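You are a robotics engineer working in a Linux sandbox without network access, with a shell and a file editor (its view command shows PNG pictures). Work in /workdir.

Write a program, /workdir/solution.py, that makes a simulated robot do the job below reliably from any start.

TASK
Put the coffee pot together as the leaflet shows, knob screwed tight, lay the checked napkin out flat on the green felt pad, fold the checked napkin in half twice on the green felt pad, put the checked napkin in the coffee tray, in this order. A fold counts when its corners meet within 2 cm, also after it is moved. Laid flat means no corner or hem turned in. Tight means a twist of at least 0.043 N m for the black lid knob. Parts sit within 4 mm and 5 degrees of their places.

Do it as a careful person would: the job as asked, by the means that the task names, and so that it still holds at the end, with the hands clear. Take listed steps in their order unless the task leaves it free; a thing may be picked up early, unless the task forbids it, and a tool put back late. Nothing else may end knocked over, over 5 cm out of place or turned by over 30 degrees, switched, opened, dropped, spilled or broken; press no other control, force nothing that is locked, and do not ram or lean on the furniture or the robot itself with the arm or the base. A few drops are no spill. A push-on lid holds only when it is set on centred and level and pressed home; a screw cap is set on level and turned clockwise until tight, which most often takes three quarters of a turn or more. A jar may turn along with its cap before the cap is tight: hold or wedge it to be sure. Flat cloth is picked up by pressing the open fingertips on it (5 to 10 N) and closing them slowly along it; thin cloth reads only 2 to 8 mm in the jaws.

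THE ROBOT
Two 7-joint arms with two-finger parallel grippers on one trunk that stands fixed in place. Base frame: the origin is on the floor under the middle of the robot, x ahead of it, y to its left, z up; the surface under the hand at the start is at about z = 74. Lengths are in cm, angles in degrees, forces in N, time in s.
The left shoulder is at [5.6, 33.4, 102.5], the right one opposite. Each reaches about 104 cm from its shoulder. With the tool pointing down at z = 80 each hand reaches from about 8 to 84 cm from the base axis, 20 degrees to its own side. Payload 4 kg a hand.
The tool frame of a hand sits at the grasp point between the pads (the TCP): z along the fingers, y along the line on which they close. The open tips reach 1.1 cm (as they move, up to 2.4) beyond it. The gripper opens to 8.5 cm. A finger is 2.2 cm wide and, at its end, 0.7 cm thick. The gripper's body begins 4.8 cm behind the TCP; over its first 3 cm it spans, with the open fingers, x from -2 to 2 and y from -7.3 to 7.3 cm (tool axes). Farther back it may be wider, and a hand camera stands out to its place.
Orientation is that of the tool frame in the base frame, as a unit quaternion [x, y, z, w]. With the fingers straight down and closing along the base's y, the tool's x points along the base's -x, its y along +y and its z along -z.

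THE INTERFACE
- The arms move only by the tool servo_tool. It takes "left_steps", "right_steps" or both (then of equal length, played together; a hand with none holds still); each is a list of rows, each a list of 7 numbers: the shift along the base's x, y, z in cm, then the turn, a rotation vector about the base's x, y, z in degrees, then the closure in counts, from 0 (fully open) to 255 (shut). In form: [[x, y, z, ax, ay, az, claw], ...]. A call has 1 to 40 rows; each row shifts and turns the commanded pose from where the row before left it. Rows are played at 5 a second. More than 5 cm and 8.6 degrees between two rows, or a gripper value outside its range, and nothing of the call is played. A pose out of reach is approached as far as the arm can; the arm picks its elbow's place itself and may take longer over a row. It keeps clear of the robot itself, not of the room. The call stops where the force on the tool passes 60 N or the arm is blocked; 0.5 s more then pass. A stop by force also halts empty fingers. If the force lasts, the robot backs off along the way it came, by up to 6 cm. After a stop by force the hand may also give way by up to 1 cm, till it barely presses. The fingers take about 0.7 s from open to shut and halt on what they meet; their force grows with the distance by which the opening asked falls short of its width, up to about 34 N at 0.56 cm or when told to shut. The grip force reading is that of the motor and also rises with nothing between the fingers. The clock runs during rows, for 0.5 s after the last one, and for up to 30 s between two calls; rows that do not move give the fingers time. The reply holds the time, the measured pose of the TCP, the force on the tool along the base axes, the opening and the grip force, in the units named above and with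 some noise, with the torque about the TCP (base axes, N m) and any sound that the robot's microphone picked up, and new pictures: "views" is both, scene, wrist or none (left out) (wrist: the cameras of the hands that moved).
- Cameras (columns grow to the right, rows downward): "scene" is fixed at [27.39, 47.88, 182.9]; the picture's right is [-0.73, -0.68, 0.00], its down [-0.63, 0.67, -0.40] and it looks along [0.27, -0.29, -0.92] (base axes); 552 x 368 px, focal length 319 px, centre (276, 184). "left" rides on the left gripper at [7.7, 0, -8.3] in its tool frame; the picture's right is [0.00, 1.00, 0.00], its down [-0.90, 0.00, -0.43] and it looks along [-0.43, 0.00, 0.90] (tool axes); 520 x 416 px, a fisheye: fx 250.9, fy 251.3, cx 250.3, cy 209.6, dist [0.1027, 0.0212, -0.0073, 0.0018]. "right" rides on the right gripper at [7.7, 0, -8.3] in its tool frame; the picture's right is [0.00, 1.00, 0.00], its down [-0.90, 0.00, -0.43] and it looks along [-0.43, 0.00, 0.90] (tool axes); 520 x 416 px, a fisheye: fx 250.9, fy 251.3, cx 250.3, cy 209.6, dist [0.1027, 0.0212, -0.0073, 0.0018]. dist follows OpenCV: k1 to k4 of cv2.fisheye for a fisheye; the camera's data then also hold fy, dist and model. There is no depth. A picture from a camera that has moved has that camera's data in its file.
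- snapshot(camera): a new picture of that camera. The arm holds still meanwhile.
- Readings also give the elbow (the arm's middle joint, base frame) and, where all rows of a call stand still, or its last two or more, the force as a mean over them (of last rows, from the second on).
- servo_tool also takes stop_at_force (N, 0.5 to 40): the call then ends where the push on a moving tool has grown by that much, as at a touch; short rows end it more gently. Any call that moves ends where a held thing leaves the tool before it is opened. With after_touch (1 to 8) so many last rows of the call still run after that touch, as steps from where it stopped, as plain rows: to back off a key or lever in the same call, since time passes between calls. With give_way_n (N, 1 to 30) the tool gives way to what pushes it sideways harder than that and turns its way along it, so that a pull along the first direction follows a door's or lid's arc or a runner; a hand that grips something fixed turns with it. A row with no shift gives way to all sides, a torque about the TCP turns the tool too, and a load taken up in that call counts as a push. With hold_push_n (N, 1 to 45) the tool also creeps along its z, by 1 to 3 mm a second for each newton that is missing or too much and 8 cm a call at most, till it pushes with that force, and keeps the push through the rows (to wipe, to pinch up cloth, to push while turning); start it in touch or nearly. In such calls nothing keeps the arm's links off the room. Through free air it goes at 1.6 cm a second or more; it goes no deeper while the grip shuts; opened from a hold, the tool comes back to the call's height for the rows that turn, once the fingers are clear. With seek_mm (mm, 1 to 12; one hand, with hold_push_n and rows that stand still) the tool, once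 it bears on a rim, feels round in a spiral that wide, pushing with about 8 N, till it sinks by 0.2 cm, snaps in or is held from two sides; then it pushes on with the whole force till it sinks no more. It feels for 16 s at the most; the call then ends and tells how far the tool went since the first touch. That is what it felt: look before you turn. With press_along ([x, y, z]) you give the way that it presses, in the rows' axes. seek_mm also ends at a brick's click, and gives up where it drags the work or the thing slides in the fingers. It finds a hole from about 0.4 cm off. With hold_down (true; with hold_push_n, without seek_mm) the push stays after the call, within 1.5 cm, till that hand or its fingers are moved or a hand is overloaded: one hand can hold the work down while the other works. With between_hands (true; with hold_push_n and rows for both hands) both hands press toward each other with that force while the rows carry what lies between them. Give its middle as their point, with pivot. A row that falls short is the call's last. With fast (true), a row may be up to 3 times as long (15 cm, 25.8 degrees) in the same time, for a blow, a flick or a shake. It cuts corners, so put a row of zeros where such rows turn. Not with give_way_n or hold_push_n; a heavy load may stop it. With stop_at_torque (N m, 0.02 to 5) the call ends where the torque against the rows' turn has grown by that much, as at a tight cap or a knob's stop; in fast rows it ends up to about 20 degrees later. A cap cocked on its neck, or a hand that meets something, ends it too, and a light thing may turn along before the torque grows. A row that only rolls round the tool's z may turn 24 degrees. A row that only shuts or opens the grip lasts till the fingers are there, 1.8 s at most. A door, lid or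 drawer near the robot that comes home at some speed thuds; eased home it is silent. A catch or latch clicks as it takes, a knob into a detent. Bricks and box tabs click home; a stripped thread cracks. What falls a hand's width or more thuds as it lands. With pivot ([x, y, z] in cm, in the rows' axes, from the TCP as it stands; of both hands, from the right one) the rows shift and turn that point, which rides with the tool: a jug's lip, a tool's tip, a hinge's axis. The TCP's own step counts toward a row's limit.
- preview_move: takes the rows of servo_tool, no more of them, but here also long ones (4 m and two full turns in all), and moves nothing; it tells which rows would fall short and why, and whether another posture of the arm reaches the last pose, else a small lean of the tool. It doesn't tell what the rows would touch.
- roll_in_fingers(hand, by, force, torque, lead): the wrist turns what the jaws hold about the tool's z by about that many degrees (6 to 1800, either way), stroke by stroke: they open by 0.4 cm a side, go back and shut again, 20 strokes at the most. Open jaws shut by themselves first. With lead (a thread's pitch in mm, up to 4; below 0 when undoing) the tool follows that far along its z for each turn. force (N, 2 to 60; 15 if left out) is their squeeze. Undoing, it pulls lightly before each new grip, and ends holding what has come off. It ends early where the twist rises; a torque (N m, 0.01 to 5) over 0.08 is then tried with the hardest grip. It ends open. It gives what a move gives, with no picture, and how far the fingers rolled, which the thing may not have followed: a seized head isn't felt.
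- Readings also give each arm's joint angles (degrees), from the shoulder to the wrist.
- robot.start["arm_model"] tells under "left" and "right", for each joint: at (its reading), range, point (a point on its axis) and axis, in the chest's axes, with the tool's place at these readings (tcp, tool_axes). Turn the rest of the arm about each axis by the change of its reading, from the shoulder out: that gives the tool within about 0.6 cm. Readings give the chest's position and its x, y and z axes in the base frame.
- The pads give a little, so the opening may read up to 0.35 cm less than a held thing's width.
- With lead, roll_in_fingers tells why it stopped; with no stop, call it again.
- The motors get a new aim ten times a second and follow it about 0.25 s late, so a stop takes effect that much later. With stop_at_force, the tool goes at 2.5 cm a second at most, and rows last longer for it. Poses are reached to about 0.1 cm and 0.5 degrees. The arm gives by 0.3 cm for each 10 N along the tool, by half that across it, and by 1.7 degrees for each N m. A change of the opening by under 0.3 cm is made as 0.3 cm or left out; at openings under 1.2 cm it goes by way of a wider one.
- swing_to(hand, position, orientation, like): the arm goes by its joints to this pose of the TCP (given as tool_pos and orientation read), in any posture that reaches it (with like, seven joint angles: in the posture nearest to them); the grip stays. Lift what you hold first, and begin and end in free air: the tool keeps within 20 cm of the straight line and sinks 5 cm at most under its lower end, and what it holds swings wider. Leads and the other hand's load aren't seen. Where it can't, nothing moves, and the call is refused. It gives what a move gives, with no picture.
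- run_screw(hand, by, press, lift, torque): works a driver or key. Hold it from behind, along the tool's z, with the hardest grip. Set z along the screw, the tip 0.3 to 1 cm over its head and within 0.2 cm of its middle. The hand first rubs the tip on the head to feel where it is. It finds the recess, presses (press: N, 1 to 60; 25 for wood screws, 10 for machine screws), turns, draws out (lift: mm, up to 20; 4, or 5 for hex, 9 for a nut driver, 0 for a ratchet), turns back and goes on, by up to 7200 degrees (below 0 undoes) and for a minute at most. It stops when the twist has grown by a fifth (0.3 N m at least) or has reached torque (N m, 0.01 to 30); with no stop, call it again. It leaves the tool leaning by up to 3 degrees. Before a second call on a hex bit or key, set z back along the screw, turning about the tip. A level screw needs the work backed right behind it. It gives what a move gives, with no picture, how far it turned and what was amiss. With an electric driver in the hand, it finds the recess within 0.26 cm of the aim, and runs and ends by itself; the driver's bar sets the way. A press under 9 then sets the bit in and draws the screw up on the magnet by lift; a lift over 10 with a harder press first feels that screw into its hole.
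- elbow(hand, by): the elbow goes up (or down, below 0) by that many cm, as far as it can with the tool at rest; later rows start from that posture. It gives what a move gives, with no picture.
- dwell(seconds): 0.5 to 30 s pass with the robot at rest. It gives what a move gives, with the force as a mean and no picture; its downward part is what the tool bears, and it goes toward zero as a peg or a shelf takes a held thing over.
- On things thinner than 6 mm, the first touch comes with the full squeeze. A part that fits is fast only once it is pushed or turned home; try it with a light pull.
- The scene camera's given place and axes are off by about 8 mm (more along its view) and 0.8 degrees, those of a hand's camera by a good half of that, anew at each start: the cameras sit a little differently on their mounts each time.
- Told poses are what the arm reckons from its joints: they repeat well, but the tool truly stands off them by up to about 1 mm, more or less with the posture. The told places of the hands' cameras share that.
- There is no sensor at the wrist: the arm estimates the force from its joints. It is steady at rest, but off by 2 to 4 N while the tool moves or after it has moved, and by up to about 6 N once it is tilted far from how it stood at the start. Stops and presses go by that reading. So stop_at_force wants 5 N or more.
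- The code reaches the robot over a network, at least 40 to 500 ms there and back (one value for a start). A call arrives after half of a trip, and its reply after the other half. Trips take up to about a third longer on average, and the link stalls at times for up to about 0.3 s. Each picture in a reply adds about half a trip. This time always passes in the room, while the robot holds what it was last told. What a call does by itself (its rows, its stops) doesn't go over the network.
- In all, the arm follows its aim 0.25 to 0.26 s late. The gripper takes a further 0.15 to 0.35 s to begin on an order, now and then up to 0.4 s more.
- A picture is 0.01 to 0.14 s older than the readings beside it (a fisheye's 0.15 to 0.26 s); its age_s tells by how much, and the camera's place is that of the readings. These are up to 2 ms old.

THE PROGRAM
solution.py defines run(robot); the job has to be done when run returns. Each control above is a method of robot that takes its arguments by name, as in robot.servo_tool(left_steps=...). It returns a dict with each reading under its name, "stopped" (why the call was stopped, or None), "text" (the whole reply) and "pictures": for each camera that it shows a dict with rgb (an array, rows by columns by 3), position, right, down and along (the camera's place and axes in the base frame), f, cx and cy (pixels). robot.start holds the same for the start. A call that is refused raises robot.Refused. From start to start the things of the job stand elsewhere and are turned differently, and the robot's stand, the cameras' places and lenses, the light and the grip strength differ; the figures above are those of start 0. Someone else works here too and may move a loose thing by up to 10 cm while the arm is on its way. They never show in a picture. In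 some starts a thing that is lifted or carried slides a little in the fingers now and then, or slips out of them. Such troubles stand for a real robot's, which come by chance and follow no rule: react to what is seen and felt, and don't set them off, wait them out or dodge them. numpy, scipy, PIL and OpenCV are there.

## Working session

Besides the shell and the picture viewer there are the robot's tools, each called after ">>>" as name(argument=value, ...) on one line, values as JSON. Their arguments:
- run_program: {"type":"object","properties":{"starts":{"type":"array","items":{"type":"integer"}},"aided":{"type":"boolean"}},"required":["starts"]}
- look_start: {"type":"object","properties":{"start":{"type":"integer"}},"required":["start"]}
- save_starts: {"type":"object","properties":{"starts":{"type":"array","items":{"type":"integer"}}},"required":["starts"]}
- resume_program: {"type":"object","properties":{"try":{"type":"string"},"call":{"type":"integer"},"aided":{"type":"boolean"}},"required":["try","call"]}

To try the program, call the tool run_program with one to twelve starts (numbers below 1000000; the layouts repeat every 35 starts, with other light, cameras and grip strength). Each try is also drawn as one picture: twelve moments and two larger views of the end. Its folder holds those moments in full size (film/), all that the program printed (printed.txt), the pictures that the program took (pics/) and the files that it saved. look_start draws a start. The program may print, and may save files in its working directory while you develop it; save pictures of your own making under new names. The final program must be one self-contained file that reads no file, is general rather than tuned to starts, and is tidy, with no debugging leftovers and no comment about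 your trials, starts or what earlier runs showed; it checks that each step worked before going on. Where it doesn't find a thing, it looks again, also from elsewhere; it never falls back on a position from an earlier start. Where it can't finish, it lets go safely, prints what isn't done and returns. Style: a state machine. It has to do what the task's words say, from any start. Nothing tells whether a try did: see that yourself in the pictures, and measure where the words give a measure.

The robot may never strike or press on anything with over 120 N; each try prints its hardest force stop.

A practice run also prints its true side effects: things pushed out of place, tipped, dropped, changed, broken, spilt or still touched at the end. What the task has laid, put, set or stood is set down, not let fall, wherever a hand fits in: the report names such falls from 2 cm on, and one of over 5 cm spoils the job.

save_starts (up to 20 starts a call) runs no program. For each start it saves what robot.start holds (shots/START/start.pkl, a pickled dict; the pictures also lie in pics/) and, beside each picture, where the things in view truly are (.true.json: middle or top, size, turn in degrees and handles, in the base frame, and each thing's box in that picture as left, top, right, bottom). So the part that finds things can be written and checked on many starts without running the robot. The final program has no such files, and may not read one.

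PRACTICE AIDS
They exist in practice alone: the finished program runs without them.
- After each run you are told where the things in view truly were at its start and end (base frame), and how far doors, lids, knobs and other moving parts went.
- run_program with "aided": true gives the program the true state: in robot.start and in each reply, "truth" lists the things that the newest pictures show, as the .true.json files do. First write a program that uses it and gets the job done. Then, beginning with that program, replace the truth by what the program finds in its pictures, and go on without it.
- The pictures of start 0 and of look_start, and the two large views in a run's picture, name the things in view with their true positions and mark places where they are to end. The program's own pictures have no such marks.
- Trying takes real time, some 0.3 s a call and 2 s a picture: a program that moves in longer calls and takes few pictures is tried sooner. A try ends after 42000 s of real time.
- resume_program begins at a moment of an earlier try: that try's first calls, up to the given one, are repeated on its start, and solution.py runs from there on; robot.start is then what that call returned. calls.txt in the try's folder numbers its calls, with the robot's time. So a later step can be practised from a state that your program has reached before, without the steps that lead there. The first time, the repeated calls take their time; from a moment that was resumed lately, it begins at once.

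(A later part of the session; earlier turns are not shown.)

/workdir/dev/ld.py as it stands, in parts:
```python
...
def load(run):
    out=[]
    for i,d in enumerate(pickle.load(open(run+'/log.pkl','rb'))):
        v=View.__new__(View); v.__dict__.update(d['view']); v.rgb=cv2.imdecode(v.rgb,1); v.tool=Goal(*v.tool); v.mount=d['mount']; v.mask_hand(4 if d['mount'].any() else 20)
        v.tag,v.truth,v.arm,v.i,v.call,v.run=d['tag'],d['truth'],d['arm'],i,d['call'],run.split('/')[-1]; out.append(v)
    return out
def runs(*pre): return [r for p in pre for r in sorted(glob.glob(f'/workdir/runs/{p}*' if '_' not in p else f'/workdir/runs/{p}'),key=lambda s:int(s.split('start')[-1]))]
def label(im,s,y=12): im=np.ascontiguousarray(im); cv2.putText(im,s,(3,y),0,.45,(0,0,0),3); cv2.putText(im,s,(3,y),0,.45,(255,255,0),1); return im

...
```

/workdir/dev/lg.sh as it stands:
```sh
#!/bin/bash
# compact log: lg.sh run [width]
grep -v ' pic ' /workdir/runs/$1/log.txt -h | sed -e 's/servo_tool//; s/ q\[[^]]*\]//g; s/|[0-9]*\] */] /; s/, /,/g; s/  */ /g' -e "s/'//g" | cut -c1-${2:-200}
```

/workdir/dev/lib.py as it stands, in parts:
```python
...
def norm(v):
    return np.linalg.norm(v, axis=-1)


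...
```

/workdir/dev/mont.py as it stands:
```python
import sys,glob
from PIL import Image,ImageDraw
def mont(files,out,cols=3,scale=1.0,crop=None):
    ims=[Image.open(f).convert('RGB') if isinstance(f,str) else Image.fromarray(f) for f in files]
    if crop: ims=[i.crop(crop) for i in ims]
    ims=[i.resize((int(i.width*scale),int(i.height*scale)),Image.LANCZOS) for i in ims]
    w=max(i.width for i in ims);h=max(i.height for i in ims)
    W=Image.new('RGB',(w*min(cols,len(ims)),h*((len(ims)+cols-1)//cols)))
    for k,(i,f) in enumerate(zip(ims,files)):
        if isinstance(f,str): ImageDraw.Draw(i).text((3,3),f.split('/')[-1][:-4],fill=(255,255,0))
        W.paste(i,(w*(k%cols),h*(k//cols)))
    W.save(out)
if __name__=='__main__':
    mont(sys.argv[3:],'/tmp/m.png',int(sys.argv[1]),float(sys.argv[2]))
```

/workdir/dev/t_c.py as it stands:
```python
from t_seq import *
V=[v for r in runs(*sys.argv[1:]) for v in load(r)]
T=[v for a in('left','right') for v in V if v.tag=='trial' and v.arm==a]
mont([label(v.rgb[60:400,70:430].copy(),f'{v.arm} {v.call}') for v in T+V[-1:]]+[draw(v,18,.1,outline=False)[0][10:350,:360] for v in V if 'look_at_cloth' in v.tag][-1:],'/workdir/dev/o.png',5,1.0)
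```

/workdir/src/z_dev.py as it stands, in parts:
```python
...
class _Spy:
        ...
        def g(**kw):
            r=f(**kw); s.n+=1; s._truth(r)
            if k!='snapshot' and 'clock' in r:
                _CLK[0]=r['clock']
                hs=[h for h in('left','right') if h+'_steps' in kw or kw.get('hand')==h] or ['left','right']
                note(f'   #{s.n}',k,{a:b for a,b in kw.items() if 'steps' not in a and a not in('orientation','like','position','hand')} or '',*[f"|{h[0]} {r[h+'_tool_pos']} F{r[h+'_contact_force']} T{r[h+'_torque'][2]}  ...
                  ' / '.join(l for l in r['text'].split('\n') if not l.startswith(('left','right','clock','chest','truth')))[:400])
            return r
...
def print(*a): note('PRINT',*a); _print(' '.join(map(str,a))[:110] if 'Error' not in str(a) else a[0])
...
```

```bash
cd /workdir/dev; cat > t_fo.py <<'E'
import sys,re,glob,numpy as np
np.set_printoptions(precision=1,suppress=True,linewidth=200,floatmode='fixed',sign=' ')
def C(l):
    m=re.findall(r'\[\[.*?\]\]',l)[-1]; return np.array([float(x) for x in re.findall(r'-?\d+\.?\d*',m)]).reshape(-1,3)
sp=lambda c:'%.1f'%np.linalg.norm(c[:,None]-c,axis=-1).max()
A={'L':[],'R':[],'2':[]}
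for d in sorted(sum([glob.glob('../runs/%s_start*'%r) for r in sys.argv[1:]],[]),key=lambda s:(s.split('_')[0],int(s.split('start')[1]))):
    L=[l for l in open(d+'/log.txt') if re.search(r'\] (TRIAL|FOLD|TRAY)',l)]
    out=d[8:].replace('_start','/').ljust(7)
    for k,l in enumerate(L):
        if 'TRIAL in' not in l: continue
        c0=C(L[k-1]); n=L[k-1].split()[1]; S={}
        for x in L[k+1:]:
            w=x.split(); S[w[2] if w[1]=='TRIAL' else 'after']=x
            if w[1]!='TRIAL': break
        if 'after' not in S or 'shut' not in S: continue
        o=np.argsort(c0[:,0]); near,far=o[:2],o[2:]; c=C(S['after']); g=re.findall(r'shut \[(.*?)\]',S['shut'])[0].replace(' ','')
        if n=='FOLD0' and 'down' in S:
            near=near[np.argsort(-c0[near,1])]; far=far[np.argsort(-c0[far,1])]
            for j,s in enumerate('LR'): e=c[near[j]]-c[far[j]]; A[s].append(e); out+=f' {s}{e}'
        elif n=='FOLD1' and 'down' in S:
            e=c[near].mean(0)-c[far].mean(0); A['2'].append(e)
            out+=f' | g{g} n{c[near[0]]-c[near[1]]} f{c[far[0]]-c[far[1]]} d{e} ={sp(c)}'
        elif n=='FOLD2':
            out+=' | g'+g.split(',')[1]+' '+' '.join(sp(C(S[t])) for t in('shut','towed','after') if t in S)
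        else: out+=' miss'
    print(out)
for k,v in A.items(): print(k,np.median(v,0),np.std(v,0))
E
python3 t_fo.py 074; cd ..; grep -h 'TRAY' runs/074_start{0,1,2,3,4,5,44,45,47,50}/log.txt | sed 's/\[\[.*\]\]//' | cut -c1-220
```

```text
074/0   L[-0.3  0.7  0.2] R[-0.9  0.0  0.2] | g0.31,0.19 n[-0.5  0.4 -0.3] f[-0.6  0.1 -0.1] d[-0.2  0.5  0.7] =1.1 | g0.4 0.9 0.9 6.8
074/1   L[ 0.5 -0.3  1.1] R[ 0.3 -0.2  0.8] | g0.21,0.21 n[ 0.5 -0.4 -0.2] f[-0.5 -0.6  0.6] d[-0.6  0.1  0.4] =1.4 | g0.36 0.9 1.3 1.8
074/2   L[ 0.3 -0.1  0.1] R[-1.0 -0.7  0.6] | g0.32,0.21 n[ 0.7  0.8  0.0] f[-0.3 -0.1  0.0] d[-0.5  0.6 -0.1] =1.1 | g0.32 1.2 1.3 1.5
074/3   L[-1.0  0.7  1.5] R[-0.1  0.4  1.1] | g0.24,0.2 n[ 0.2  0.2  0.1] f[-0.7 -0.3 -0.6] d[-0.1  0.1  0.4] =1.0 | g0.41 0.8 0.7 1.6
074/4   L[-0.5  0.6  1.2] R[ 0.6  0.2  0.6] | g0.41,0.24 n[ 0.2  0.7  0.1] f[-0.7  0.1 -0.6] d[-0.1  0.5  0.0] =1.0 | g0.36 0.9 0.9 1.7
074/5   L[-0.2  0.2  0.3] R[ 0.2 -0.8  1.2] | g0.2,0.2 n[ 0.8  0.0 -0.7] f[-0.1 -0.2  0.0] d[-0.1  0.1  0.4] =1.1 | g0.4 0.6 0.7 1.5
074/6   L[-0.3  0.3  0.0] R[-1.0 -0.1  1.2] | g0.28,0.19 n[ 0.0  0.8  0.0] f[-0.2 -0.2  0.0] d[ 0.3  1.9 -0.2] =2.4
074/7  
074/44  L[ 0.1  1.2  0.2] R[ 0.4  0.0  0.6] | g0.25,0.19 n[ 0.0 -0.3 -0.3] f[-0.6  0.3  0.0] d[ 0.2  0.6  0.2] =1.0 | g0.31 0.7 0.8 0.9
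074/45  L[ 0.1  0.1  0.6] R[ 0.1 -0.5  0.3] | g0.2,0.2 n[ 0.1 -0.3 -0.1] f[ 0.0  0.1 -0.2] d[-0.6  0.1  0.4] =0.9 | g0.36 0.5 0.9 1.6
074/47  L[ 0.2  1.1  0.0] R[ 0.4  0.1  0.1] | g0.2,0.2 n[ 0.1  0.4  0.1] f[-1.0  0.1  0.0] d[ 0.3  0.9  0.2] =1.5 | g0.33 1.4 1.0 1.9
074/50  L[ 0.1  0.5  0.3] R[ 0.2  0.0  0.3] | g0.21,0.23 n[ 0.1 -0.3 -0.1] f[-0.4  0.2 -0.1] d[-0.2  0.5  0.3] =0.9 | g0.39 0.7 0.9 1.8
L [ 0.1  0.5  0.3] [ 0.4  0.4  0.5]
R [ 0.2  0.0  0.6] [ 0.6  0.4  0.4]
2 [-0.1  0.5  0.3] [ 0.3  0.5  0.2]
[637|1229] TRAY 6.83  235.24 -1.20 [ 0.05 -1.69] Rectangle(centre=array([ 86.54607391, -16.58614731]), yaw=-10.696510314941406, size=array([16.2640686 , 16.51955032]))
[545|1123] TRAY 1.78  224.93 -1.21 [0.38 2.19] Rectangle(centre=array([ 85.89043427, -16.13464737]), yaw=15.478638648986816, size=array([15.92156315, 16.38637543]))
[726|1488] TRAY 1.49  232.27 -1.20 [0.46 2.07] Rectangle(centre=array([ 85.04889679, -23.93247604]), yaw=32.275672912597656, size=array([15.60594177, 16.84747505]))
[593|1259] TRAY 1.59  253.26 -1.20 [-0.54 -0.38] Rectangle(centre=array([ 78.03386688, -38.39620209]), yaw=-9.462326049804688, size=array([16.30015755, 16.4234581 ]))
[554|1159] TRAY 1.69  228.87 -1.20 [0.84 2.17] Rectangle(centre=array([ 82.71825409, -30.48632622]), yaw=38.991031646728516, size=array([14.55113697, 16.72186279]))
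[406|883] TRAY 1.49  223.85 -1.20 [0.53 2.28] Rectangle(centre=array([ 92.4704361 , -28.23835182]), yaw=28.61039161682129, size=array([14.9880724 , 16.47251129]))
[537|1169] TRAY 0.92  254.05 -1.20 [ 0.65 -1.57] Rectangle(centre=array([ 78.47511292, -26.6174202 ]), yaw=4.236386299133301, size=array([16.37181091, 16.53248215]))
[446|976] TRAY 1.63  230.83 -1.20 [0.89 2.  ] Rectangle(centre=array([ 85.00147247, -24.23508072]), yaw=28.61046600341797, size=array([16.14928818, 16.30491447]))
[576|1257] TRAY 1.89  258.03 -1.20 [-0.05 -0.95] Rectangle(centre=array([ 86.65913391, -26.19641685]), yaw=7.765172481536865, size=array([16.58515167, 16.77430534]))
[628|1428] TRAY 1.79  197.66 -1.22 [-0.44 -0.33] Rectangle(centre=array([ 90.12005615, -20.27640343]), yaw=15.642181396484375, size=array([14.9297905 , 16.51869392]))
```

```bash
cd /workdir/dev; cat t_seq.py; cat ld.py; cat > t_tr.py <<'E'
from t_seq import *
ims=[]
for r in runs(*sys.argv[1:]):
    V=load(r)
    if 'view_tray<check' not in V[-1].tag: continue
    ims+=[label(V[-2].rgb[60:400,70:430].copy(),r[-8:]),label(cv2.resize(V[-1].rgb[50:270,134:367],(360,340)),r[-8:])]
mont(ims,'/workdir/dev/o.png',6,0.9)
E
python3 t_tr.py 074; cd ..; for s in 0 1 50; do dev/lg.sh 074_start$s 200 | tail -12; done
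```

```text
from ld import *
def padof(v): return Rectangle(np.array(v.truth['green felt pad']['top'][:2]),0,np.array([39,38.5]))
def roomof(v):
    r=Room(); r.pad=padof(v); t=v.truth['coffee tray']; r.tray=Rectangle(np.array(t.get('top',t.get('centre'))[:2]),t['yaw'],TRAY_SIZE); return r
def clothof(v): return Cloth(v,np.array(v.truth['checked napkin']['centre'][:2]),roomof(v))
def draw(v,half=25,cell=.255,centre=None,outline=True):
    t=v.truth['checked napkin']; ch=Chart(t['centre'] if centre is None else centre,half,cell)
    im=disp(v.colours(at(ch.xy,74.5))[0])
    def px(p): i,j=im.shape[0]-1-(np.asarray(p)[:2]-ch.corner)/ch.cell; return int(round(j)),int(round(i))
    if outline:
        try:
            c=clothof(v)
            for p in c.outline[::3]: cv2.circle(im,px(p),0,(255,255,0))
        except Trouble: pass
    for k,c in enumerate(t['own_corners']):
        p=px(v.on_plane(v.project(np.array(c)),74.5)); cv2.circle(im,p,3,(0,0,255),1); cv2.putText(im,str(k),(p[0]+4,p[1]+10),0,.4,(0,0,255),1)
    return label(im,f"{v.run[4:]} #{v.call} {t['lies_open']}"),px
if __name__=='__main__':
    rows=[[draw(v)[0] for v in load(r) if 'look_at_cloth' in v.tag][int(sys.argv[1]):int(sys.argv[2])] for r in runs(*sys.argv[3:])]
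    n=max(map(len,rows)); mont([im for r in rows for im in r+[rows[0][0]*0]*(n-len(r))],'/workdir/dev/o.png',n,1)
import pickle,glob,sys
sys.path.insert(0,'/workdir/dev')
import builtins; builtins.note=lambda *a:None
from lib import *
import lib
from mont import mont
np.set_printoptions(precision=2,suppress=True,linewidth=200)
def load(run):
    out=[]
    for i,d in enumerate(pickle.load(open(run+'/log.pkl','rb'))):
        v=View.__new__(View); v.__dict__.update(d['view']); v.rgb=cv2.imdecode(v.rgb,1); v.tool=Goal(*v.tool); v.mount=d['mount']; v.mask_hand(4 if d['mount'].any() else 20)
        v.tag,v.truth,v.arm,v.i,v.call,v.run=d['tag'],d['truth'],d['arm'],i,d['call'],run.split('/')[-1]; out.append(v)
    return out
def runs(*pre): return [r for p in pre for r in sorted(glob.glob(f'/workdir/runs/{p}*' if '_' not in p else f'/workdir/runs/{p}'),key=lambda s:int(s.split('start')[-1]))]
def label(im,s,y=12): im=np.ascontiguousarray(im); cv2.putText(im,s,(3,y),0,.45,(0,0,0),3); cv2.putText(im,s,(3,y),0,.45,(255,255,0),1); return im

def loadcal(run):
    V=load(run); M=pickle.load(open('/workdir/dev/mounts.pkl','rb'))
    for v in V:
        if not v.mount.any(): v.remount(M[run.split('start')[-1],v.arm][0]); v.mask_hand(4)
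    return V
def disp(a): return np.ascontiguousarray(np.clip(a,0,255).astype(np.uint8)[::-1,::-1])
[626] #236 |r [85.59,-22.18,81.97] F[2.8,-1.6,-0.2] T0.08 g0.31 E-24 
[626] TRIAL towed [2.79,0.31] [[ 85.6 -22.7 81.5] [ 85.2 -23.3 82.1] [ 85.6 -23.1 81.6] [ 85.3 -23.3 81.9]]
[629] #238 {stop_at_force: 8} |r [85.67,-22.15,78.51] F[0.5,0.0,5.9] T0.07 g0.31 E-24 
[633] #239 |r [85.62,-22.18,87.12] F[0.0,-3.4,-0.4] T0.21 g2.01 E-24 
[633] STATE check 1
[637] #240 |r [71.26,-15.53,101.36] F[1.2,-1.2,1.6] T0.09 g8.53 E-17 
[637] tray Rectangle(centre=array([ 84.72973578,-15.43000674]),yaw=68,size=array([22.5,21. ])) 1.07
[637] TRAY 6.83 [[ 86.2 -23.5 77.6] [ 92.1 -23.9 77.6] [ 92.1 -23.9 77.4] [ 85.3 -23.7 78. ]] 235.24 -1.20 [ 0.05 -1.69] Rectangle(centre=array([ 86.54607391,-16.58614731]),yaw=-10.696510314941406,siz
[637] STATE withdraw 1
[641] #242 |r [47.91,-20.61,108.09] F[-1.0,-1.5,0.1] T0.05 g8.53 E-28 
[644] #243 swing_to |r [47.99,-20.7,107.96] F[0.5,0.3,0.3] T0.01 g8.53 E-31 
[644] end
[534] #205 |r [86.59,-20.82,81.97] F[3.6,3.9,-0.6] T-0.17 g0.27 E-22 
[534] TRIAL towed [2.79,0.27] [[ 86.3 -21.1 82.5] [ 86.7 -21.4 81.7] [ 86.2 -20.7 82.7] [ 86.4 -21.3 82.6]]
[537] #207 {stop_at_force: 8} |r [86.55,-20.9,78.16] F[3.6,4.3,1.2] T-0.07 g0.27 E-22 
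[541] #208 |r [86.52,-20.86,87.13] F[1.9,1.9,0.1] T-0.02 g1.99 E-22 
[541] STATE check 1
[545] #209 |r [69.56,-15.5,101.45] F[1.6,3.3,-1.0] T0.02 g8.53 E-17 
[545] tray Rectangle(centre=array([ 83.01271855,-15.56924887]),yaw=-86,size=array([22.5,21. ])) 0.99
[545] TRAY 1.78 [[ 93.3 -21.3 77.7] [ 92.2 -21.8 77.7] [ 93.7 -21. 77.9] [ 93.8 -21.2 78.2]] 224.93 -1.21 [0.38 2.19] Rectangle(centre=array([ 85.89043427,-16.13464737]),yaw=15.478638648986816,size=ar
[545] STATE withdraw 1
[549] #211 |r [48.01,-20.69,107.99] F[1.9,0.9,0.3] T0.15 g8.53 E-27 
[552] #212 swing_to |r [48.01,-20.76,108.0] F[1.5,1.1,0.4] T0.07 g8.53 E-31 
[552] end
[618] #237 |r [90.55,-25.71,81.99] F[1.1,0.6,-0.5] T-0.18 g0.32 E-25 
[618] TRIAL towed [2.81,0.32] [[ 90.2 -26.1 82.3] [ 89.9 -26.2 82.8] [ 90.2 -26. 82.6] [ 90.4 -26.2 82.1]]
[620] #239 {stop_at_force: 8} |r [90.53,-25.7,77.95] F[-0.4,1.6,1.6] T-0.15 g0.32 E-25 
[625] #240 |r [90.54,-25.65,86.95] F[-1.0,2.5,0.0] T-0.41 g2.0 E-25 
[625] STATE check 1
[628] #241 |r [75.14,-19.59,101.48] F[0.1,1.1,-1.0] T-0.16 g8.49 E-19 
[628] tray Rectangle(centre=array([ 88.72973079,-19.54668567]),yaw=80,size=array([22.5,21. ])) 1.29
[628] TRAY 1.79 [[ 89. -26.7 75.4] [ 88.5 -26. 75.1] [ 89.5 -25.4 75.4] [ 88.7 -27. 75.4]] 197.66 -1.22 [-0.44 -0.33] Rectangle(centre=array([ 90.12005615,-20.27640343]),yaw=15.642181396484375,size=ar
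[628] STATE withdraw 1
[632] #243 |r [47.99,-30.76,108.02] F[1.0,1.7,-1.5] T-0.2 g8.49 E-30 
[635] #244 swing_to |r [48.01,-30.85,108.01] F[-1.2,0.9,-1.3] T-0.1 g8.49 E-33 
[635] end
```

View /workdir/dev/o.png

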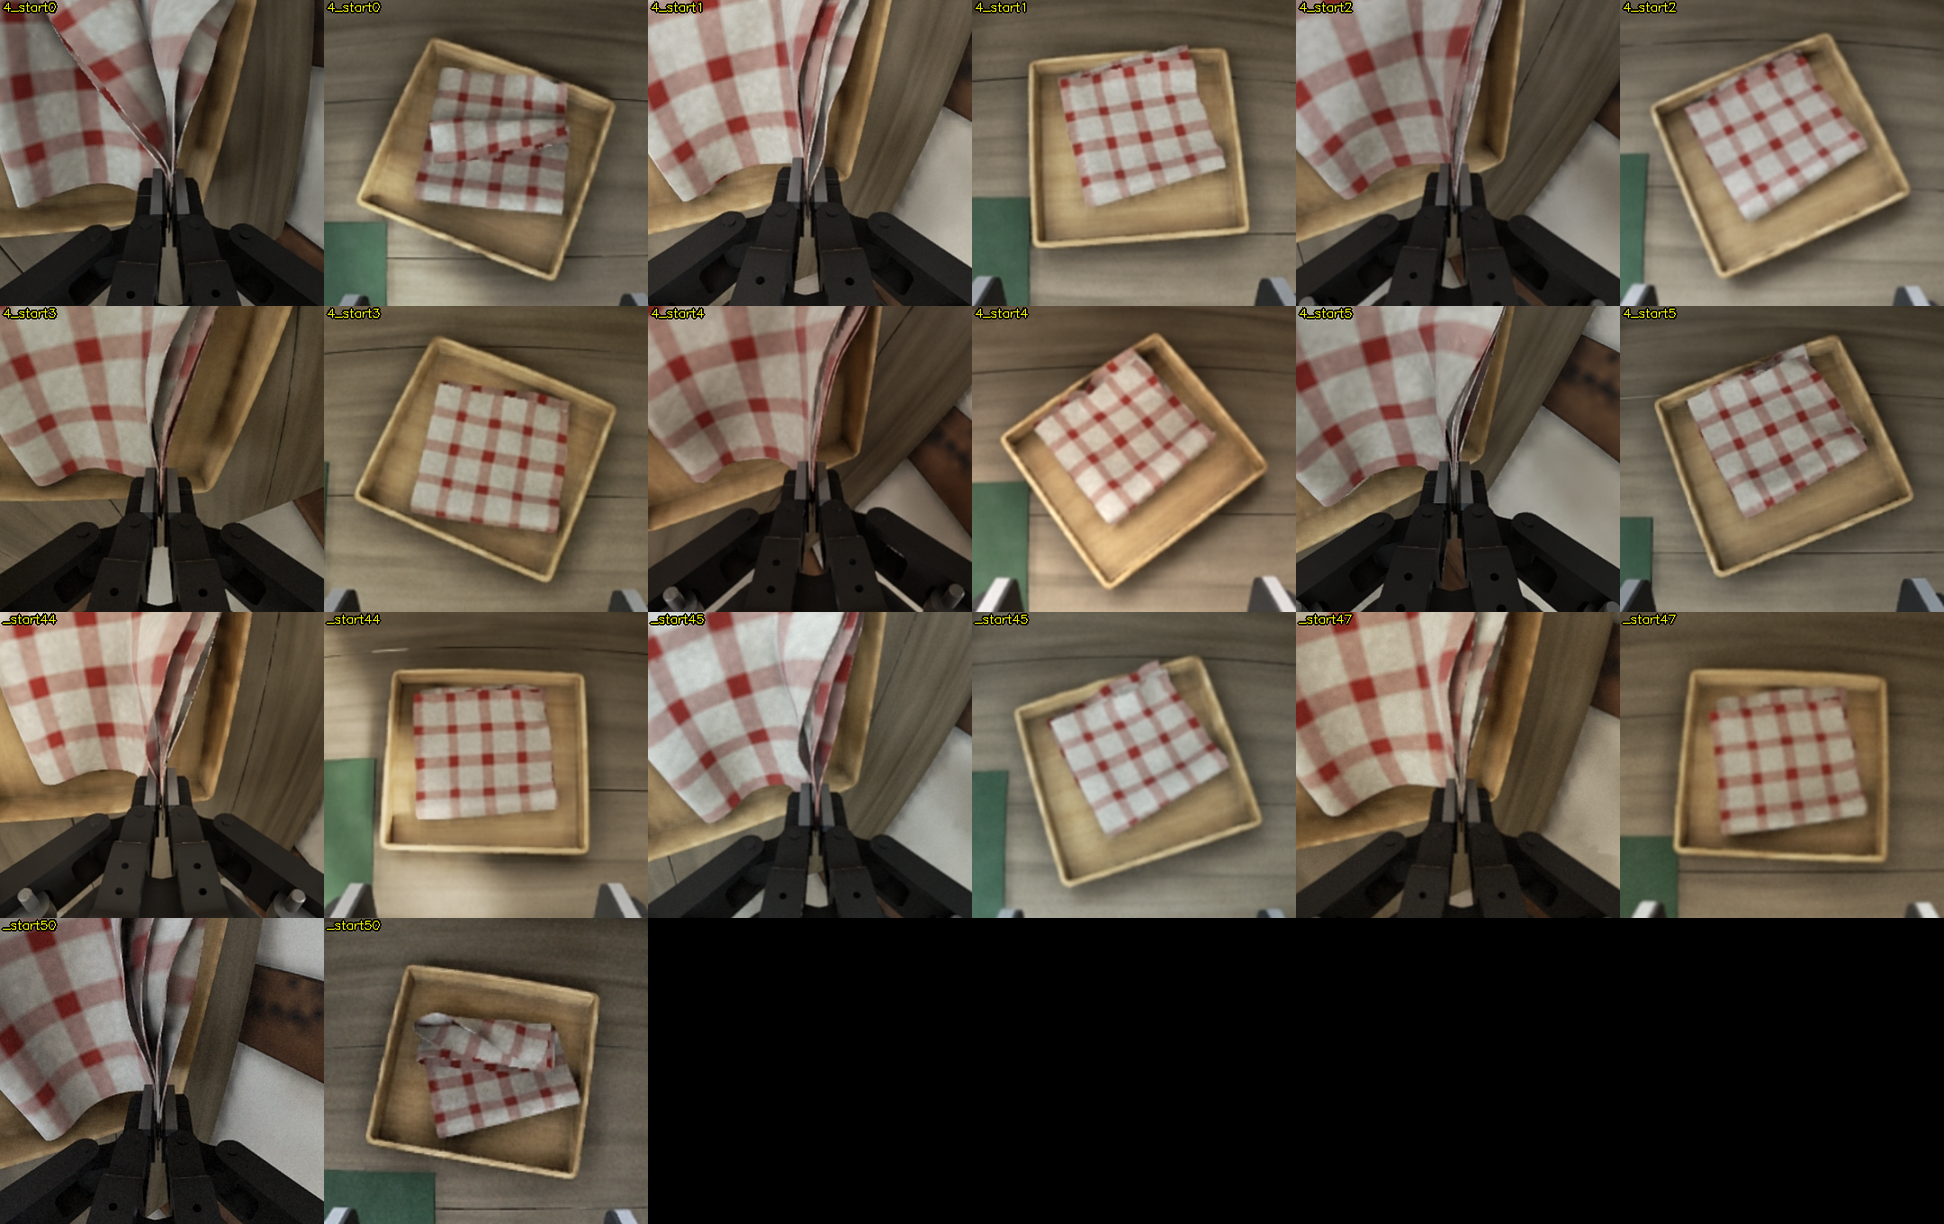

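```bash
cd /workdir/dev; cat > t_ly.py <<'E'
import sys,re,glob,numpy as np
np.set_printoptions(precision=1,suppress=True,linewidth=200,floatmode='fixed',sign=' ')
def C(l):
    m=re.findall(r'\[\[.*?\]\]',l)[-1]; return np.array([float(x) for x in re.findall(r'-?\d+\.?\d*',m)]).reshape(-1,3)
M=[]
for d in sorted(sum([glob.glob('../runs/%s_start*'%r) for r in sys.argv[2:]],[]),key=lambda s:(s.split('_')[0],int(s.split('start')[1]))):
    L=[l for l in open(d+'/log.txt') if re.search(r'\] (FOLD|TRAY)',l)]
    if not L or 'TRAY' not in L[-1]: continue
    c0=C([l for l in L if 'FOLD0' in l][-1]); c1=C([l for l in L if 'FOLD1' in l][-1]); F2=[l for l in L if 'FOLD2' in l]
    top1=c0[:,0]<c0[:,0].mean(); near=c1[:,0]<c1[:,0].mean(); o=np.argsort(np.where(near,3-top1,top1))
    yaw=float(re.findall(r'yaw=(-?[\d.]+)',L[-1])[0]); row=[]
    for l,a in((F2[0],0),(F2[-1],-90),(L[-1],yaw+float(sys.argv[1]))):
        c=C(l)[o]; c=c-c.mean(0); a=np.radians(a); row.append(np.array([c@[np.cos(a),np.sin(a),0],c@[np.sin(a),-np.cos(a),0],c[:,2]]))
    print(d[8:].ljust(12),'out of H1',row[1][0],row[2][0],' of H2',row[1][1],row[2][1],'z',row[2][2]); M.append(row)
print(np.median(M,0).transpose(1,0,2).reshape(3,-1))
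E
python3 t_ly.py 0 074; cd ..; dev/lg.sh 074_start7 210 | tail -22; python3 - <<'E'
import pickle
for s in (2,3):
    last=None
    for d in pickle.load(open(f'/workdir/runs/074_start{s}/log.pkl','rb')):
        t=d['truth']['blue enamel pot']; k=(t['centre'],t['yaw'])
        if k!=last: print(s,d['call'],d['tag'],k)
        last=k
E
```

```text
074_start0   out of H1 [-0.2  0.4 -0.4  0.0] [ 3.1  3.1 -2.7 -3.6]  of H2 [ 0.2  0.1 -0.4 -0.0] [-0.4 -0.4  0.3  0.6] z [-0.2 -0.1 -0.1  0.3]
074_start1   out of H1 [ 0.5  0.1 -0.1 -0.6] [ 0.5  0.6  0.1 -1.1]  of H2 [-0.3  0.3  0.1 -0.2] [-0.2  0.0 -0.0  0.2] z [ 0.0  0.3 -0.2 -0.2]
074_start2   out of H1 [ 0.5  0.1  0.1 -0.7] [ 0.0 -0.0  0.5 -0.6]  of H2 [ 0.2  0.3 -0.7  0.3] [ 0.3  0.4 -0.8  0.1] z [ 0.2 -0.1  0.1 -0.2]
074_start3   out of H1 [-0.3  0.4 -0.2  0.0] [ 0.8  0.6 -0.7 -0.7]  of H2 [ 0.2 -0.0  0.1 -0.2] [-0.0 -0.0  0.0  0.0] z [-0.4  0.3  0.0  0.1]
074_start4   out of H1 [-0.3  0.4 -0.2  0.0] [ 0.5  0.5 -0.5 -0.5]  of H2 [ 0.2  0.3 -0.0 -0.5] [ 0.1 -0.1  0.2 -0.3] z [-0.4  1.0 -0.3 -0.2]
074_start5   out of H1 [ 0.1  0.2  0.3 -0.5] [ 0.2  0.0  0.1 -0.3]  of H2 [ 0.2 -0.0 -0.1 -0.0] [ 0.1  0.2  0.0 -0.2] z [ 0.2 -0.0  0.6 -0.8]
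074_start44  out of H1 [-0.4  0.3  0.1  0.0] [ 0.2  0.2  0.1 -0.5]  of H2 [ 0.1  0.4 -0.2 -0.4] [ 0.1  0.4 -0.4 -0.1] z [-0.2 -0.0  0.0  0.2]
074_start45  out of H1 [ 0.3  0.3 -0.2 -0.4] [ 0.3  0.5 -0.3 -0.6]  of H2 [-0.0  0.2  0.1 -0.1] [-0.3 -0.3  0.4  0.1] z [ 0.2  0.7 -0.3 -0.4]
074_start47  out of H1 [-0.7  0.3  0.1  0.1] [ 0.7  0.6 -0.5 -0.8]  of H2 [ 0.4  0.5 -0.3 -0.7] [ 0.1  0.7 -0.3 -0.5] z [-0.1  0.1 -0.0  0.1]
074_start50  out of H1 [-0.0  0.4 -0.1 -0.3] [ 0.8 -0.3 -0.0 -0.4]  of H2 [ 0.1  0.3 -0.0 -0.3] [-0.7 -0.4  0.4  0.6] z [ 0.1 -0.2  0.1  0.1]
[[-0.2  0.3 -0.1 -0.1 -0.1  0.3 -0.1 -0.1  0.5  0.5 -0.2 -0.6]
 [ 0.2  0.3 -0.1 -0.2  0.2  0.3 -0.1 -0.2  0.0  0.0  0.0  0.1]
 [-0.2 -0.1  0.1  0.2 -0.2 -0.1  0.1  0.2 -0.1  0.0 -0.0 -0.1]]
[401] #138 |r [44.39,12.62,106.87] F[-1.8,2.2,2.7] T0.1 g8.52 E-14 
[401] STATE draw_back 1
[405] #140 |r [44.84,3.01,82.98] F[-0.4,1.8,4.4] T-0.06 g0.0 E-16 
[408] #141 |l [43.34,22.89,82.95] F[2.0,1.7,-0.6] T0.19 g0.0 E30 
[409] #142 |l [43.36,22.88,77.05] F[-0.3,0.2,0.2] T0.37 g0.0 E29 |r [44.76,2.95,76.99] F[-3.1,2.1,3.5] T-0.01 g0.0 E-14 
[412] #143 {hold_push_n: 4} |l [50.38,22.9,76.9] F[-0.7,3.2,4.9] T0.17 g0.0 E29 |r [51.79,2.96,76.83] F[-4.2,3.2,4.2] T-0.11 g0.0 E-15 
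[413] #144 |l [50.42,22.92,81.69] F[0.5,0.2,-1.1] T0.12 g0.0 E30 |r [51.85,2.93,81.79] F[-1.7,2.6,0.6] T0.01 g0.0 E-16 
[413] STATE assess 3
[417] #145 |l [47.94,51.25,107.9] F[1.5,0.1,-1.0] T0.26 g8.52 E38 
[420] #146 |r [52.99,13.53,106.91] F[-2.4,1.6,3.2] T0.09 g8.48 E-9 
[422] #148 |r [48.09,13.7,106.86] F[0.2,1.6,4.2] T-0.12 g8.48 E-11 
[422] FOLD0 gaps 42.23 hems [29.81 31.28 27.75 30.33] miss [0.61 0.7 0.97 0.2 ] 0.94 [[38.6 -0.6 74.5] [41.8 28.6 75.7] [68.3 29.4 75.5] [68.6 0.2 76.1]]
[422] PRINT the napkin does not lie as it should after 0 folds
[422] STATE spread 2
[423] #150 |l [47.94,51.29,107.95] F[1.2,-0.5,-1.6] T0.31 g8.52 E38 
[425] #151 |l [47.0,51.32,111.84] F[-0.4,0.0,-2.5] T0.05 g8.52 E37 
[426] #152 |l [46.98,51.29,116.85] F[1.0,0.0,-1.5] T0.23 g8.52 E37 
[427] #153 |r [48.1,13.7,106.85] F[-0.4,1.4,4.5] T-0.11 g8.48 E-11 
[428] #154 |r [47.54,13.74,110.76] F[-1.6,0.7,2.6] T-0.14 g8.48 E-11 
[430] #155 |r [46.35,12.13,115.83] F[-1.4,1.4,2.1] T0.06 g8.48 E-11 
[430] PRINT Not done: laying the napkin out flat; folding the napkin twice; putting the napkin in the tray.
[430] end
2 4 look<seek_pad<run<run ([73.8, 36.0, 80.0], 4.0)
2 70 look<view_napkin<look_at_cloth<assess ([75.8, 36.9, 80.0], 20.0)
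3 4 look<seek_pad<run<run ([65.5, 25.6, 80.0], 5.0)
3 47 look<view_napkin<look_at_cloth<assess ([66.7, 26.4, 80.0], 14.0)
```

```bash
cd /workdir; rng(){ dev/lg.sh $1 ${4:-190} | awk -v a="#$2 " -v b="#$3 " 'index($0,a){p=1} p{print} index($0,b){exit}'; }; echo == 2; rng 074_start2 47 69; echo == 3; rng 074_start3 30 46
```

```text
== 2
== 3
[92] #30 |r [54.01,13.5,85.31] F[-0.4,-0.2,-0.1] T-0.02 g2.84 E-13 
[92] STATE assess 2
[95] #31 |r [48.89,-3.61,106.86] F[0.1,0.1,0.1] T0.01 g8.52 E-25 
[95] CLOTH area 524.07 open 0.50 [20.21 38.32 18.03 36.96] [ 2.3 10.23 9.78 2.44] 7.26 [[54.5,0.8,74.5],[55.8,16.1,76.1],[58.4,-8.6,74.5],[46.1,-19.4,74.6]]
[95] plan 23.59 True
[95] PAIR False Tip(place=array([55.20816947,18.13857471]),inward=-86.62045914467654,likeness=0.6437928676605225,stripes=1) Tip(place=array([ 41.25816947,-13.81142529]),inward=11.18495795541
[95] STATE lay_by_two 1
[100] #33 |r [42.79,-13.42,82.66] F[2.2,0.7,0.6] T0.19 g4.56 E-31 
[107] #34 |l [54.02,16.63,82.94] F[0.5,3.1,-1.5] T-0.14 g4.64 E6 
[108] #35 |l [54.02,16.44,76.93] F[1.6,-1.4,1.7] T0.03 g4.64 E0 |r [42.77,-13.58,76.71] F[0.1,-1.1,4.1] T0.07 g4.56 E-29 
[112] #36 {hold_push_n: 7} |l [54.17,16.41,77.09] F[0.4,-0.8,9.6] T-0.07 g1.56 E0 |r [42.75,-13.47,76.9] F[-1.5,1.5,6.5] T0.11 g1.28 E-28 
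[114] #37 {hold_push_n: 7} |l [54.17,16.36,77.12] F[1.4,-0.4,1.1] T0.05 g1.21 E0 |r [42.8,-13.43,76.95] F[-0.8,0.2,-0.2] T0.0 g0.27 E-28 STOP stopped in row 5 (right hand): the held thing le
[115] #38 |l [54.01,16.51,79.87] F[1.2,-0.1,-2.9] T0.01 g1.16 E2 |r [42.76,-13.54,79.57] F[-1.6,0.4,-0.6] T0.11 g0.2 E-30 
[115] pinched [1.16,0.2] variant 0
[116] #39 |l [53.8,15.77,88.38] F[0.7,1.0,-0.6] T-0.13 g1.16 E14 |r [43.1,-12.75,88.5] F[-0.7,1.6,-1.2] T0.02 g0.2 E-33 
[121] #40 |l [50.06,14.87,113.67] F[-0.8,1.0,-1.4] T-0.06 g1.16 E28 |r [49.95,-15.73,113.66] F[-0.8,0.2,-0.4] T0.0 g0.2 E-32 
[128] #41 {stop_at_force: 7} |r [49.93,-27.14,113.61] F[-0.5,6.6,-0.1] T0.14 g0.2 E-36 
[128] STRETCH 41.85 [-0.2 -3.2 -1.8] [-0.5 6.6 -0.1]
[132] #42 |l [32.15,20.4,95.84] F[0.3,-2.3,1.5] T0.02 g1.16 E33 |r [31.97,-21.03,95.83] F[0.6,3.6,0.2] T0.11 g0.2 E-34 
[136] #43 |l [71.43,19.09,78.06] F[-1.1,-0.5,-1.1] T-0.03 g1.16 E17 |r [71.56,-21.01,77.74] F[-1.7,3.3,-1.6] T0.04 g0.2 E-32 
[140] #44 |l [71.57,17.52,85.07] F[-0.1,0.3,-1.5] T-0.15 g2.75 E17 |r [71.49,-21.13,85.21] F[0.2,1.5,-2.7] T-0.03 g2.81 E-32 
[140] STATE assess 3
[144] #45 |l [47.97,36.24,108.02] F[1.5,0.3,-2.2] T-0.2 g8.48 E33 
[148] #46 |r [51.99,0.33,106.88] F[1.0,0.5,-1.1] T0.07 g8.52 E-22 
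```

```bash
cd /workdir; dev/lg.sh 074_start7 210 | grep -E 'STATE|CLOTH|FOLD|drift|astray|PRINT' | tail -32 | head -28; echo; dev/lg.sh 074_start6 210 | grep -E 'FOLD|drift|astray|TRIAL' | tail -14
```

```text
[234] PRINT lay_by_two: the move fell short
[234] STATE recover 1
[260] STATE begin 2
[260] STATE assess 5
[263] CLOTH area 984.26 open 0.97 [28.59 30.19 31.41 31.73] [0.84 0.06 0.97 0.72] 0.80 [[73.5,0.1,75.1],[73.4,28.4,74.5],[43.0,29.9,74.5],[43.5,-1.1,74.5]]
[263] STATE lay_by_two 4
[311] STATE assess 6
[318] CLOTH area 1007.17 open 0.97 [30.58 31.19 31.14 31.57] [0.52 1.76 0.9 0.49] 0.53 [[43.1,-1.0,74.6],[44.8,29.3,75.6],[74.3,28.2,75.8],[72.4,0.0,75.9]]
[318] STATE smooth 1
[342] STATE assess 7
[345] CLOTH area 1011.31 open 0.97 [30.58 31.26 31.22 31.57] [0.49 0.66 0.85 0.58] 0.61 [[43.1,-1.0,74.6],[44.8,29.3,75.6],[74.6,28.2,75.6],[73.5,-1.1,76.0]]
[345] STATE fold 1
[345] STATE begin 1
[345] STATE assess 1
[348] FOLD0 gaps 42.96 hems [30.58 31.2 31.16 31.56] miss [0.51 0.69 0.86 0.46] 0.60 [[43.1 -1. 74.6] [44.8 29.3 75.6] [74.6 28.2 75.6] [73.5 -1.1 76. ]]
[348] STATE slide_to_edge 1
[366] drift [-9.03 -1.07] 0.81
[366] drift [-9.84 -1.39] 0.75
[366] astray [[ 0.45 0.66] [-1.72 0.37]] [[35.34 29.15] [33.07 -2.69]] [[37.6 -3. 74.5] [35.2 27.3 75.1] [65.1 29.9 75.5] [67.8 0.8 76.1]]
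[383] drift [-9.03 -1.07] 0.80
[383] drift [-9.84 -1.49] 0.74
[383] astray [[ 0.45 0.66] [-1.72 0.27]] [[35.34 29.15] [33.08 -2.79]] [[37.6 -3. 74.5] [35.2 27.2 75.1] [65.1 29.9 75.5] [67.8 0.8 76.1]]
[400] drift [-9.13 -0.97] 0.78
[400] drift [-9.84 -1.49] 0.76
[400] astray [[ 0.33 0.72] [-1.7 0.23]] [[35.22 29.21] [33.09 -2.82]] [[37.6 -3. 74.5] [35.2 27.2 75.1] [65.1 30. 75.5] [67.8 0.8 76.1]]
[400] STATE assess 2
[401] STATE draw_back 1
[413] STATE assess 3

[424] drift [-6.5 -4.37] 0.85
[424] drift [-7.26 -4.53] 0.86
[424] astray [[0.27 0.27] [0.21 0.16]] [[34.49 6.53] [34.38 -9.49]] [[65.3 -9.6 75.2] [65. -9.9 75.2] [34.8 -9. 73.4] [34.5 -8.2 74.5]]
[439] TRIAL in [7.53,7.56] [[65.3 -9.6 75.2] [65. -9.9 75.2] [34.8 -9. 73.4] [34.5 -8.2 74.5]]
[444] TRIAL up [1.52,1.52] [[65.3 -9.6 75.2] [65. -9.9 75.2] [34.6 -8.7 75.3] [34.4 -7.9 75.2]]
[446] TRIAL shut [0.28,0.19] [[ 63.9 -10.1 75.2] [ 63.6 -10.3 75.2] [ 34.1 -8.1 74.8] [ 34. -7.3 74.4]]
[454] drift [-16.89 -5.13] 0.65
[454] drift [-17.55 -5.25] 0.87
[454] TRIAL top [[56.03 6.55] [55.15 -9.29]] [[54.6 -9. 75.2] [54.4 -9.2 75.2] [42.5 -8.2 87.1] [42.5 -7.5 86.7]]
[460] TRIAL down [0.15,0.19] [[54.6 -9.1 75.1] [54.4 -9.3 75.1] [54.5 -7.8 76.3] [54.3 -7.3 75.7]]
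[464] TRIAL out [2.76,2.79] [[54.6 -9.2 75. ] [54.4 -9.4 75. ] [54.8 -7.8 74.8] [54.8 -7. 74.8]]
[478] FOLD2 gaps 2.44 hems [15.75 17.05 16.4 16.35] miss [0.3 0.38 1.49 0.43] 0.24 [[54.6 -9.2 75. ] [54.4 -9.4 75. ] [54.8 -7.8 74.8] [54.8 -7. 74.8]]
[486] FOLD2 gaps 2.44 hems [15.54 17.05 16.41 16.23] miss [0.08 0.35 1.51 0.47] 0.22 [[54.6 -9.2 75. ] [54.4 -9.4 75. ] [54.8 -7.8 74.8] [54.8 -7. 74.8]]
[506] FOLD2 gaps 2.42 hems [17.15 16.43 16.18 15.62] miss [0.37 1.46 0.38 0.24] 0.28 [[48.8 -3.9 75. ] [48.6 -3.8 75. ] [50.2 -4.1 74.8] [51. -4.1 74.9]]
```

```bash
cd /workdir; cat > dev/rng.sh <<'E'
#!/bin/bash
# rng.sh RUN from to [width]
/workdir/dev/lg.sh $1 ${4:-190} | awk -v a=$2 -v b=$3 '{ if (match($0,/#[0-9]+ /)) n=substr($0,RSTART+1,RLENGTH-2)+0 } n>=a && n<=b {print}'
E
chmod +x dev/rng.sh; dev/rng.sh 074_start2 54 68 170; dev/lg.sh 074_start6 200 | grep -B12 -A3 '^\[446\] TRIAL shut'; cd dev; python3 t_c.py 074_start6
```

```text
[167] #54 |l [66.79,23.27,88.41] F[1.2,-0.2,-1.7] T0.03 g0.17 E35 |r [63.03,-2.35,88.54] F[0.4,-0.5,0.6] T0.14 g0.17 E-25 
[170] #55 |l [54.99,22.05,113.77] F[-0.5,0.6,-1.7] T-0.08 g0.17 E31 |r [54.37,-3.13,113.88] F[-0.3,-1.2,2.6] T0.3 g0.17 E-24 
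[179] #56 {stop_at_force: 7} |r [54.38,-18.59,113.86] F[0.2,1.5,0.2] T0.31 g0.17 E-33 
[180] #57 {stop_at_force: 7} |r [54.37,-19.68,113.91] F[-0.5,4.4,0.5] T0.46 g0.17 E-33 
[180] STRETCH 41.50 [-0.4 -4.3 -2. ] [-0.5 4.4 0.5]
[185] #58 |l [36.97,30.06,95.8] F[0.1,-1.6,-0.2] T0.24 g0.17 E34 |r [36.97,-11.07,95.76] F[0.6,2.5,0.6] T0.31 g0.17 E-31 
[189] #59 |l [76.47,29.33,78.0] F[-0.8,-3.1,-0.2] T-0.03 g0.17 E28 |r [76.06,-10.57,77.9] F[0.6,1.3,1.8] T0.24 g0.17 E-20 
[193] #60 |l [76.35,28.71,85.36] F[0.1,-0.4,-2.6] T-0.04 g2.75 E28 |r [75.66,-10.2,85.37] F[-0.6,-2.2,0.7] T0.44 g2.75 E-20 
[193] STATE assess 4
[193] PRINT assess: no clear way for the left hand
[193] STATE recover 1
[194] #61 |l [76.36,28.69,85.33] F[0.1,-0.5,-2.5] T-0.02 g4.28 E28 
[196] #62 |l [75.58,27.95,89.31] F[0.3,-0.1,-2.1] T0.07 g4.28 E27 
[198] #63 |l [74.08,28.23,94.17] F[-1.1,0.9,-1.4] T0.13 g4.28 E27 
[199] #64 |r [75.67,-10.22,85.35] F[-0.1,-2.3,0.4] T0.39 g4.28 E-20 
[201] #65 |r [75.08,-9.67,89.25] F[2.4,-2.4,1.1] T0.25 g4.28 E-19 
[203] #66 |r [73.73,-10.26,94.27] F[-0.2,-1.8,1.2] T0.1 g4.28 E-20 
[206] #67 |l [48.04,46.21,108.01] F[1.3,0.6,-1.8] T-0.02 g8.53 E35 
[210] #68 |r [47.99,-25.76,107.93] F[0.9,-1.6,0.4] T0.23 g8.48 E-33 
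[210] STATE begin 2
[210] STATE assess 5
[424] drift [-6.5 -4.37] 0.85
[424] drift [-7.26 -4.53] 0.86
[424] astray [[0.27 0.27] [0.21 0.16]] [[34.49 6.53] [34.38 -9.49]] [[65.3 -9.6 75.2] [65. -9.9 75.2] [34.8 -9. 73.4] [34.5 -8.2 74.5]]
[424] STATE grip_end 1
[428] #164 swing_to |l [38.0,13.58,98.87] F[-0.6,0.3,-0.1] T-0.08 g2.85 E36 
[434] #165 swing_to |r [37.98,-16.53,98.9] F[-4.0,-0.5,0.0] T-0.68 g8.4 E-37 
[436] #166 |l [36.02,7.45,80.86] F[-1.1,-0.3,-2.0] T-0.12 g7.47 E36 |r [35.86,-10.41,80.89] F[-2.7,-1.2,-0.1] T-0.34 g7.53 E-39 
[439] #167 |l [34.85,1.98,73.2] F[0.0,3.0,-0.8] T0.0 g7.53 E28 |r [34.8,-4.98,73.25] F[-4.0,-3.8,-0.7] T-0.54 g7.56 E-33 
[439] TRIAL in [7.53,7.56] [[65.3 -9.6 75.2] [65. -9.9 75.2] [34.8 -9. 73.4] [34.5 -8.2 74.5]]
[444] #170 |l [34.7,5.61,76.09] F[-1.0,-0.8,-0.2] T-0.06 g1.52 E34 |r [34.69,-8.67,75.97] F[-3.0,-0.1,-2.2] T-0.58 g1.52 E-38 
[444] TRIAL up [1.52,1.52] [[65.3 -9.6 75.2] [65. -9.9 75.2] [34.6 -8.7 75.3] [34.4 -7.9 75.2]]
[446] #173 |l [34.59,6.1,75.54] F[-1.6,-2.3,2.5] T-0.06 g0.28 E34 |r [34.48,-8.88,75.43] F[-3.2,2.1,-0.3] T-0.5 g0.19 E-39 
[446] TRIAL shut [0.28,0.19] [[ 63.9 -10.1 75.2] [ 63.6 -10.3 75.2] [ 34.1 -8.1 74.8] [ 34. -7.3 74.4]]
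[446] STATE carry 1
[454] #176 |l [42.45,6.26,87.2] F[-1.5,-5.4,-0.9] T0.07 g0.15 E37 |r [42.38,-9.25,87.28] F[-4.7,3.9,-1.7] T-0.72 g0.19 E-38 
[454] drift [-16.89 -5.13] 0.65
```

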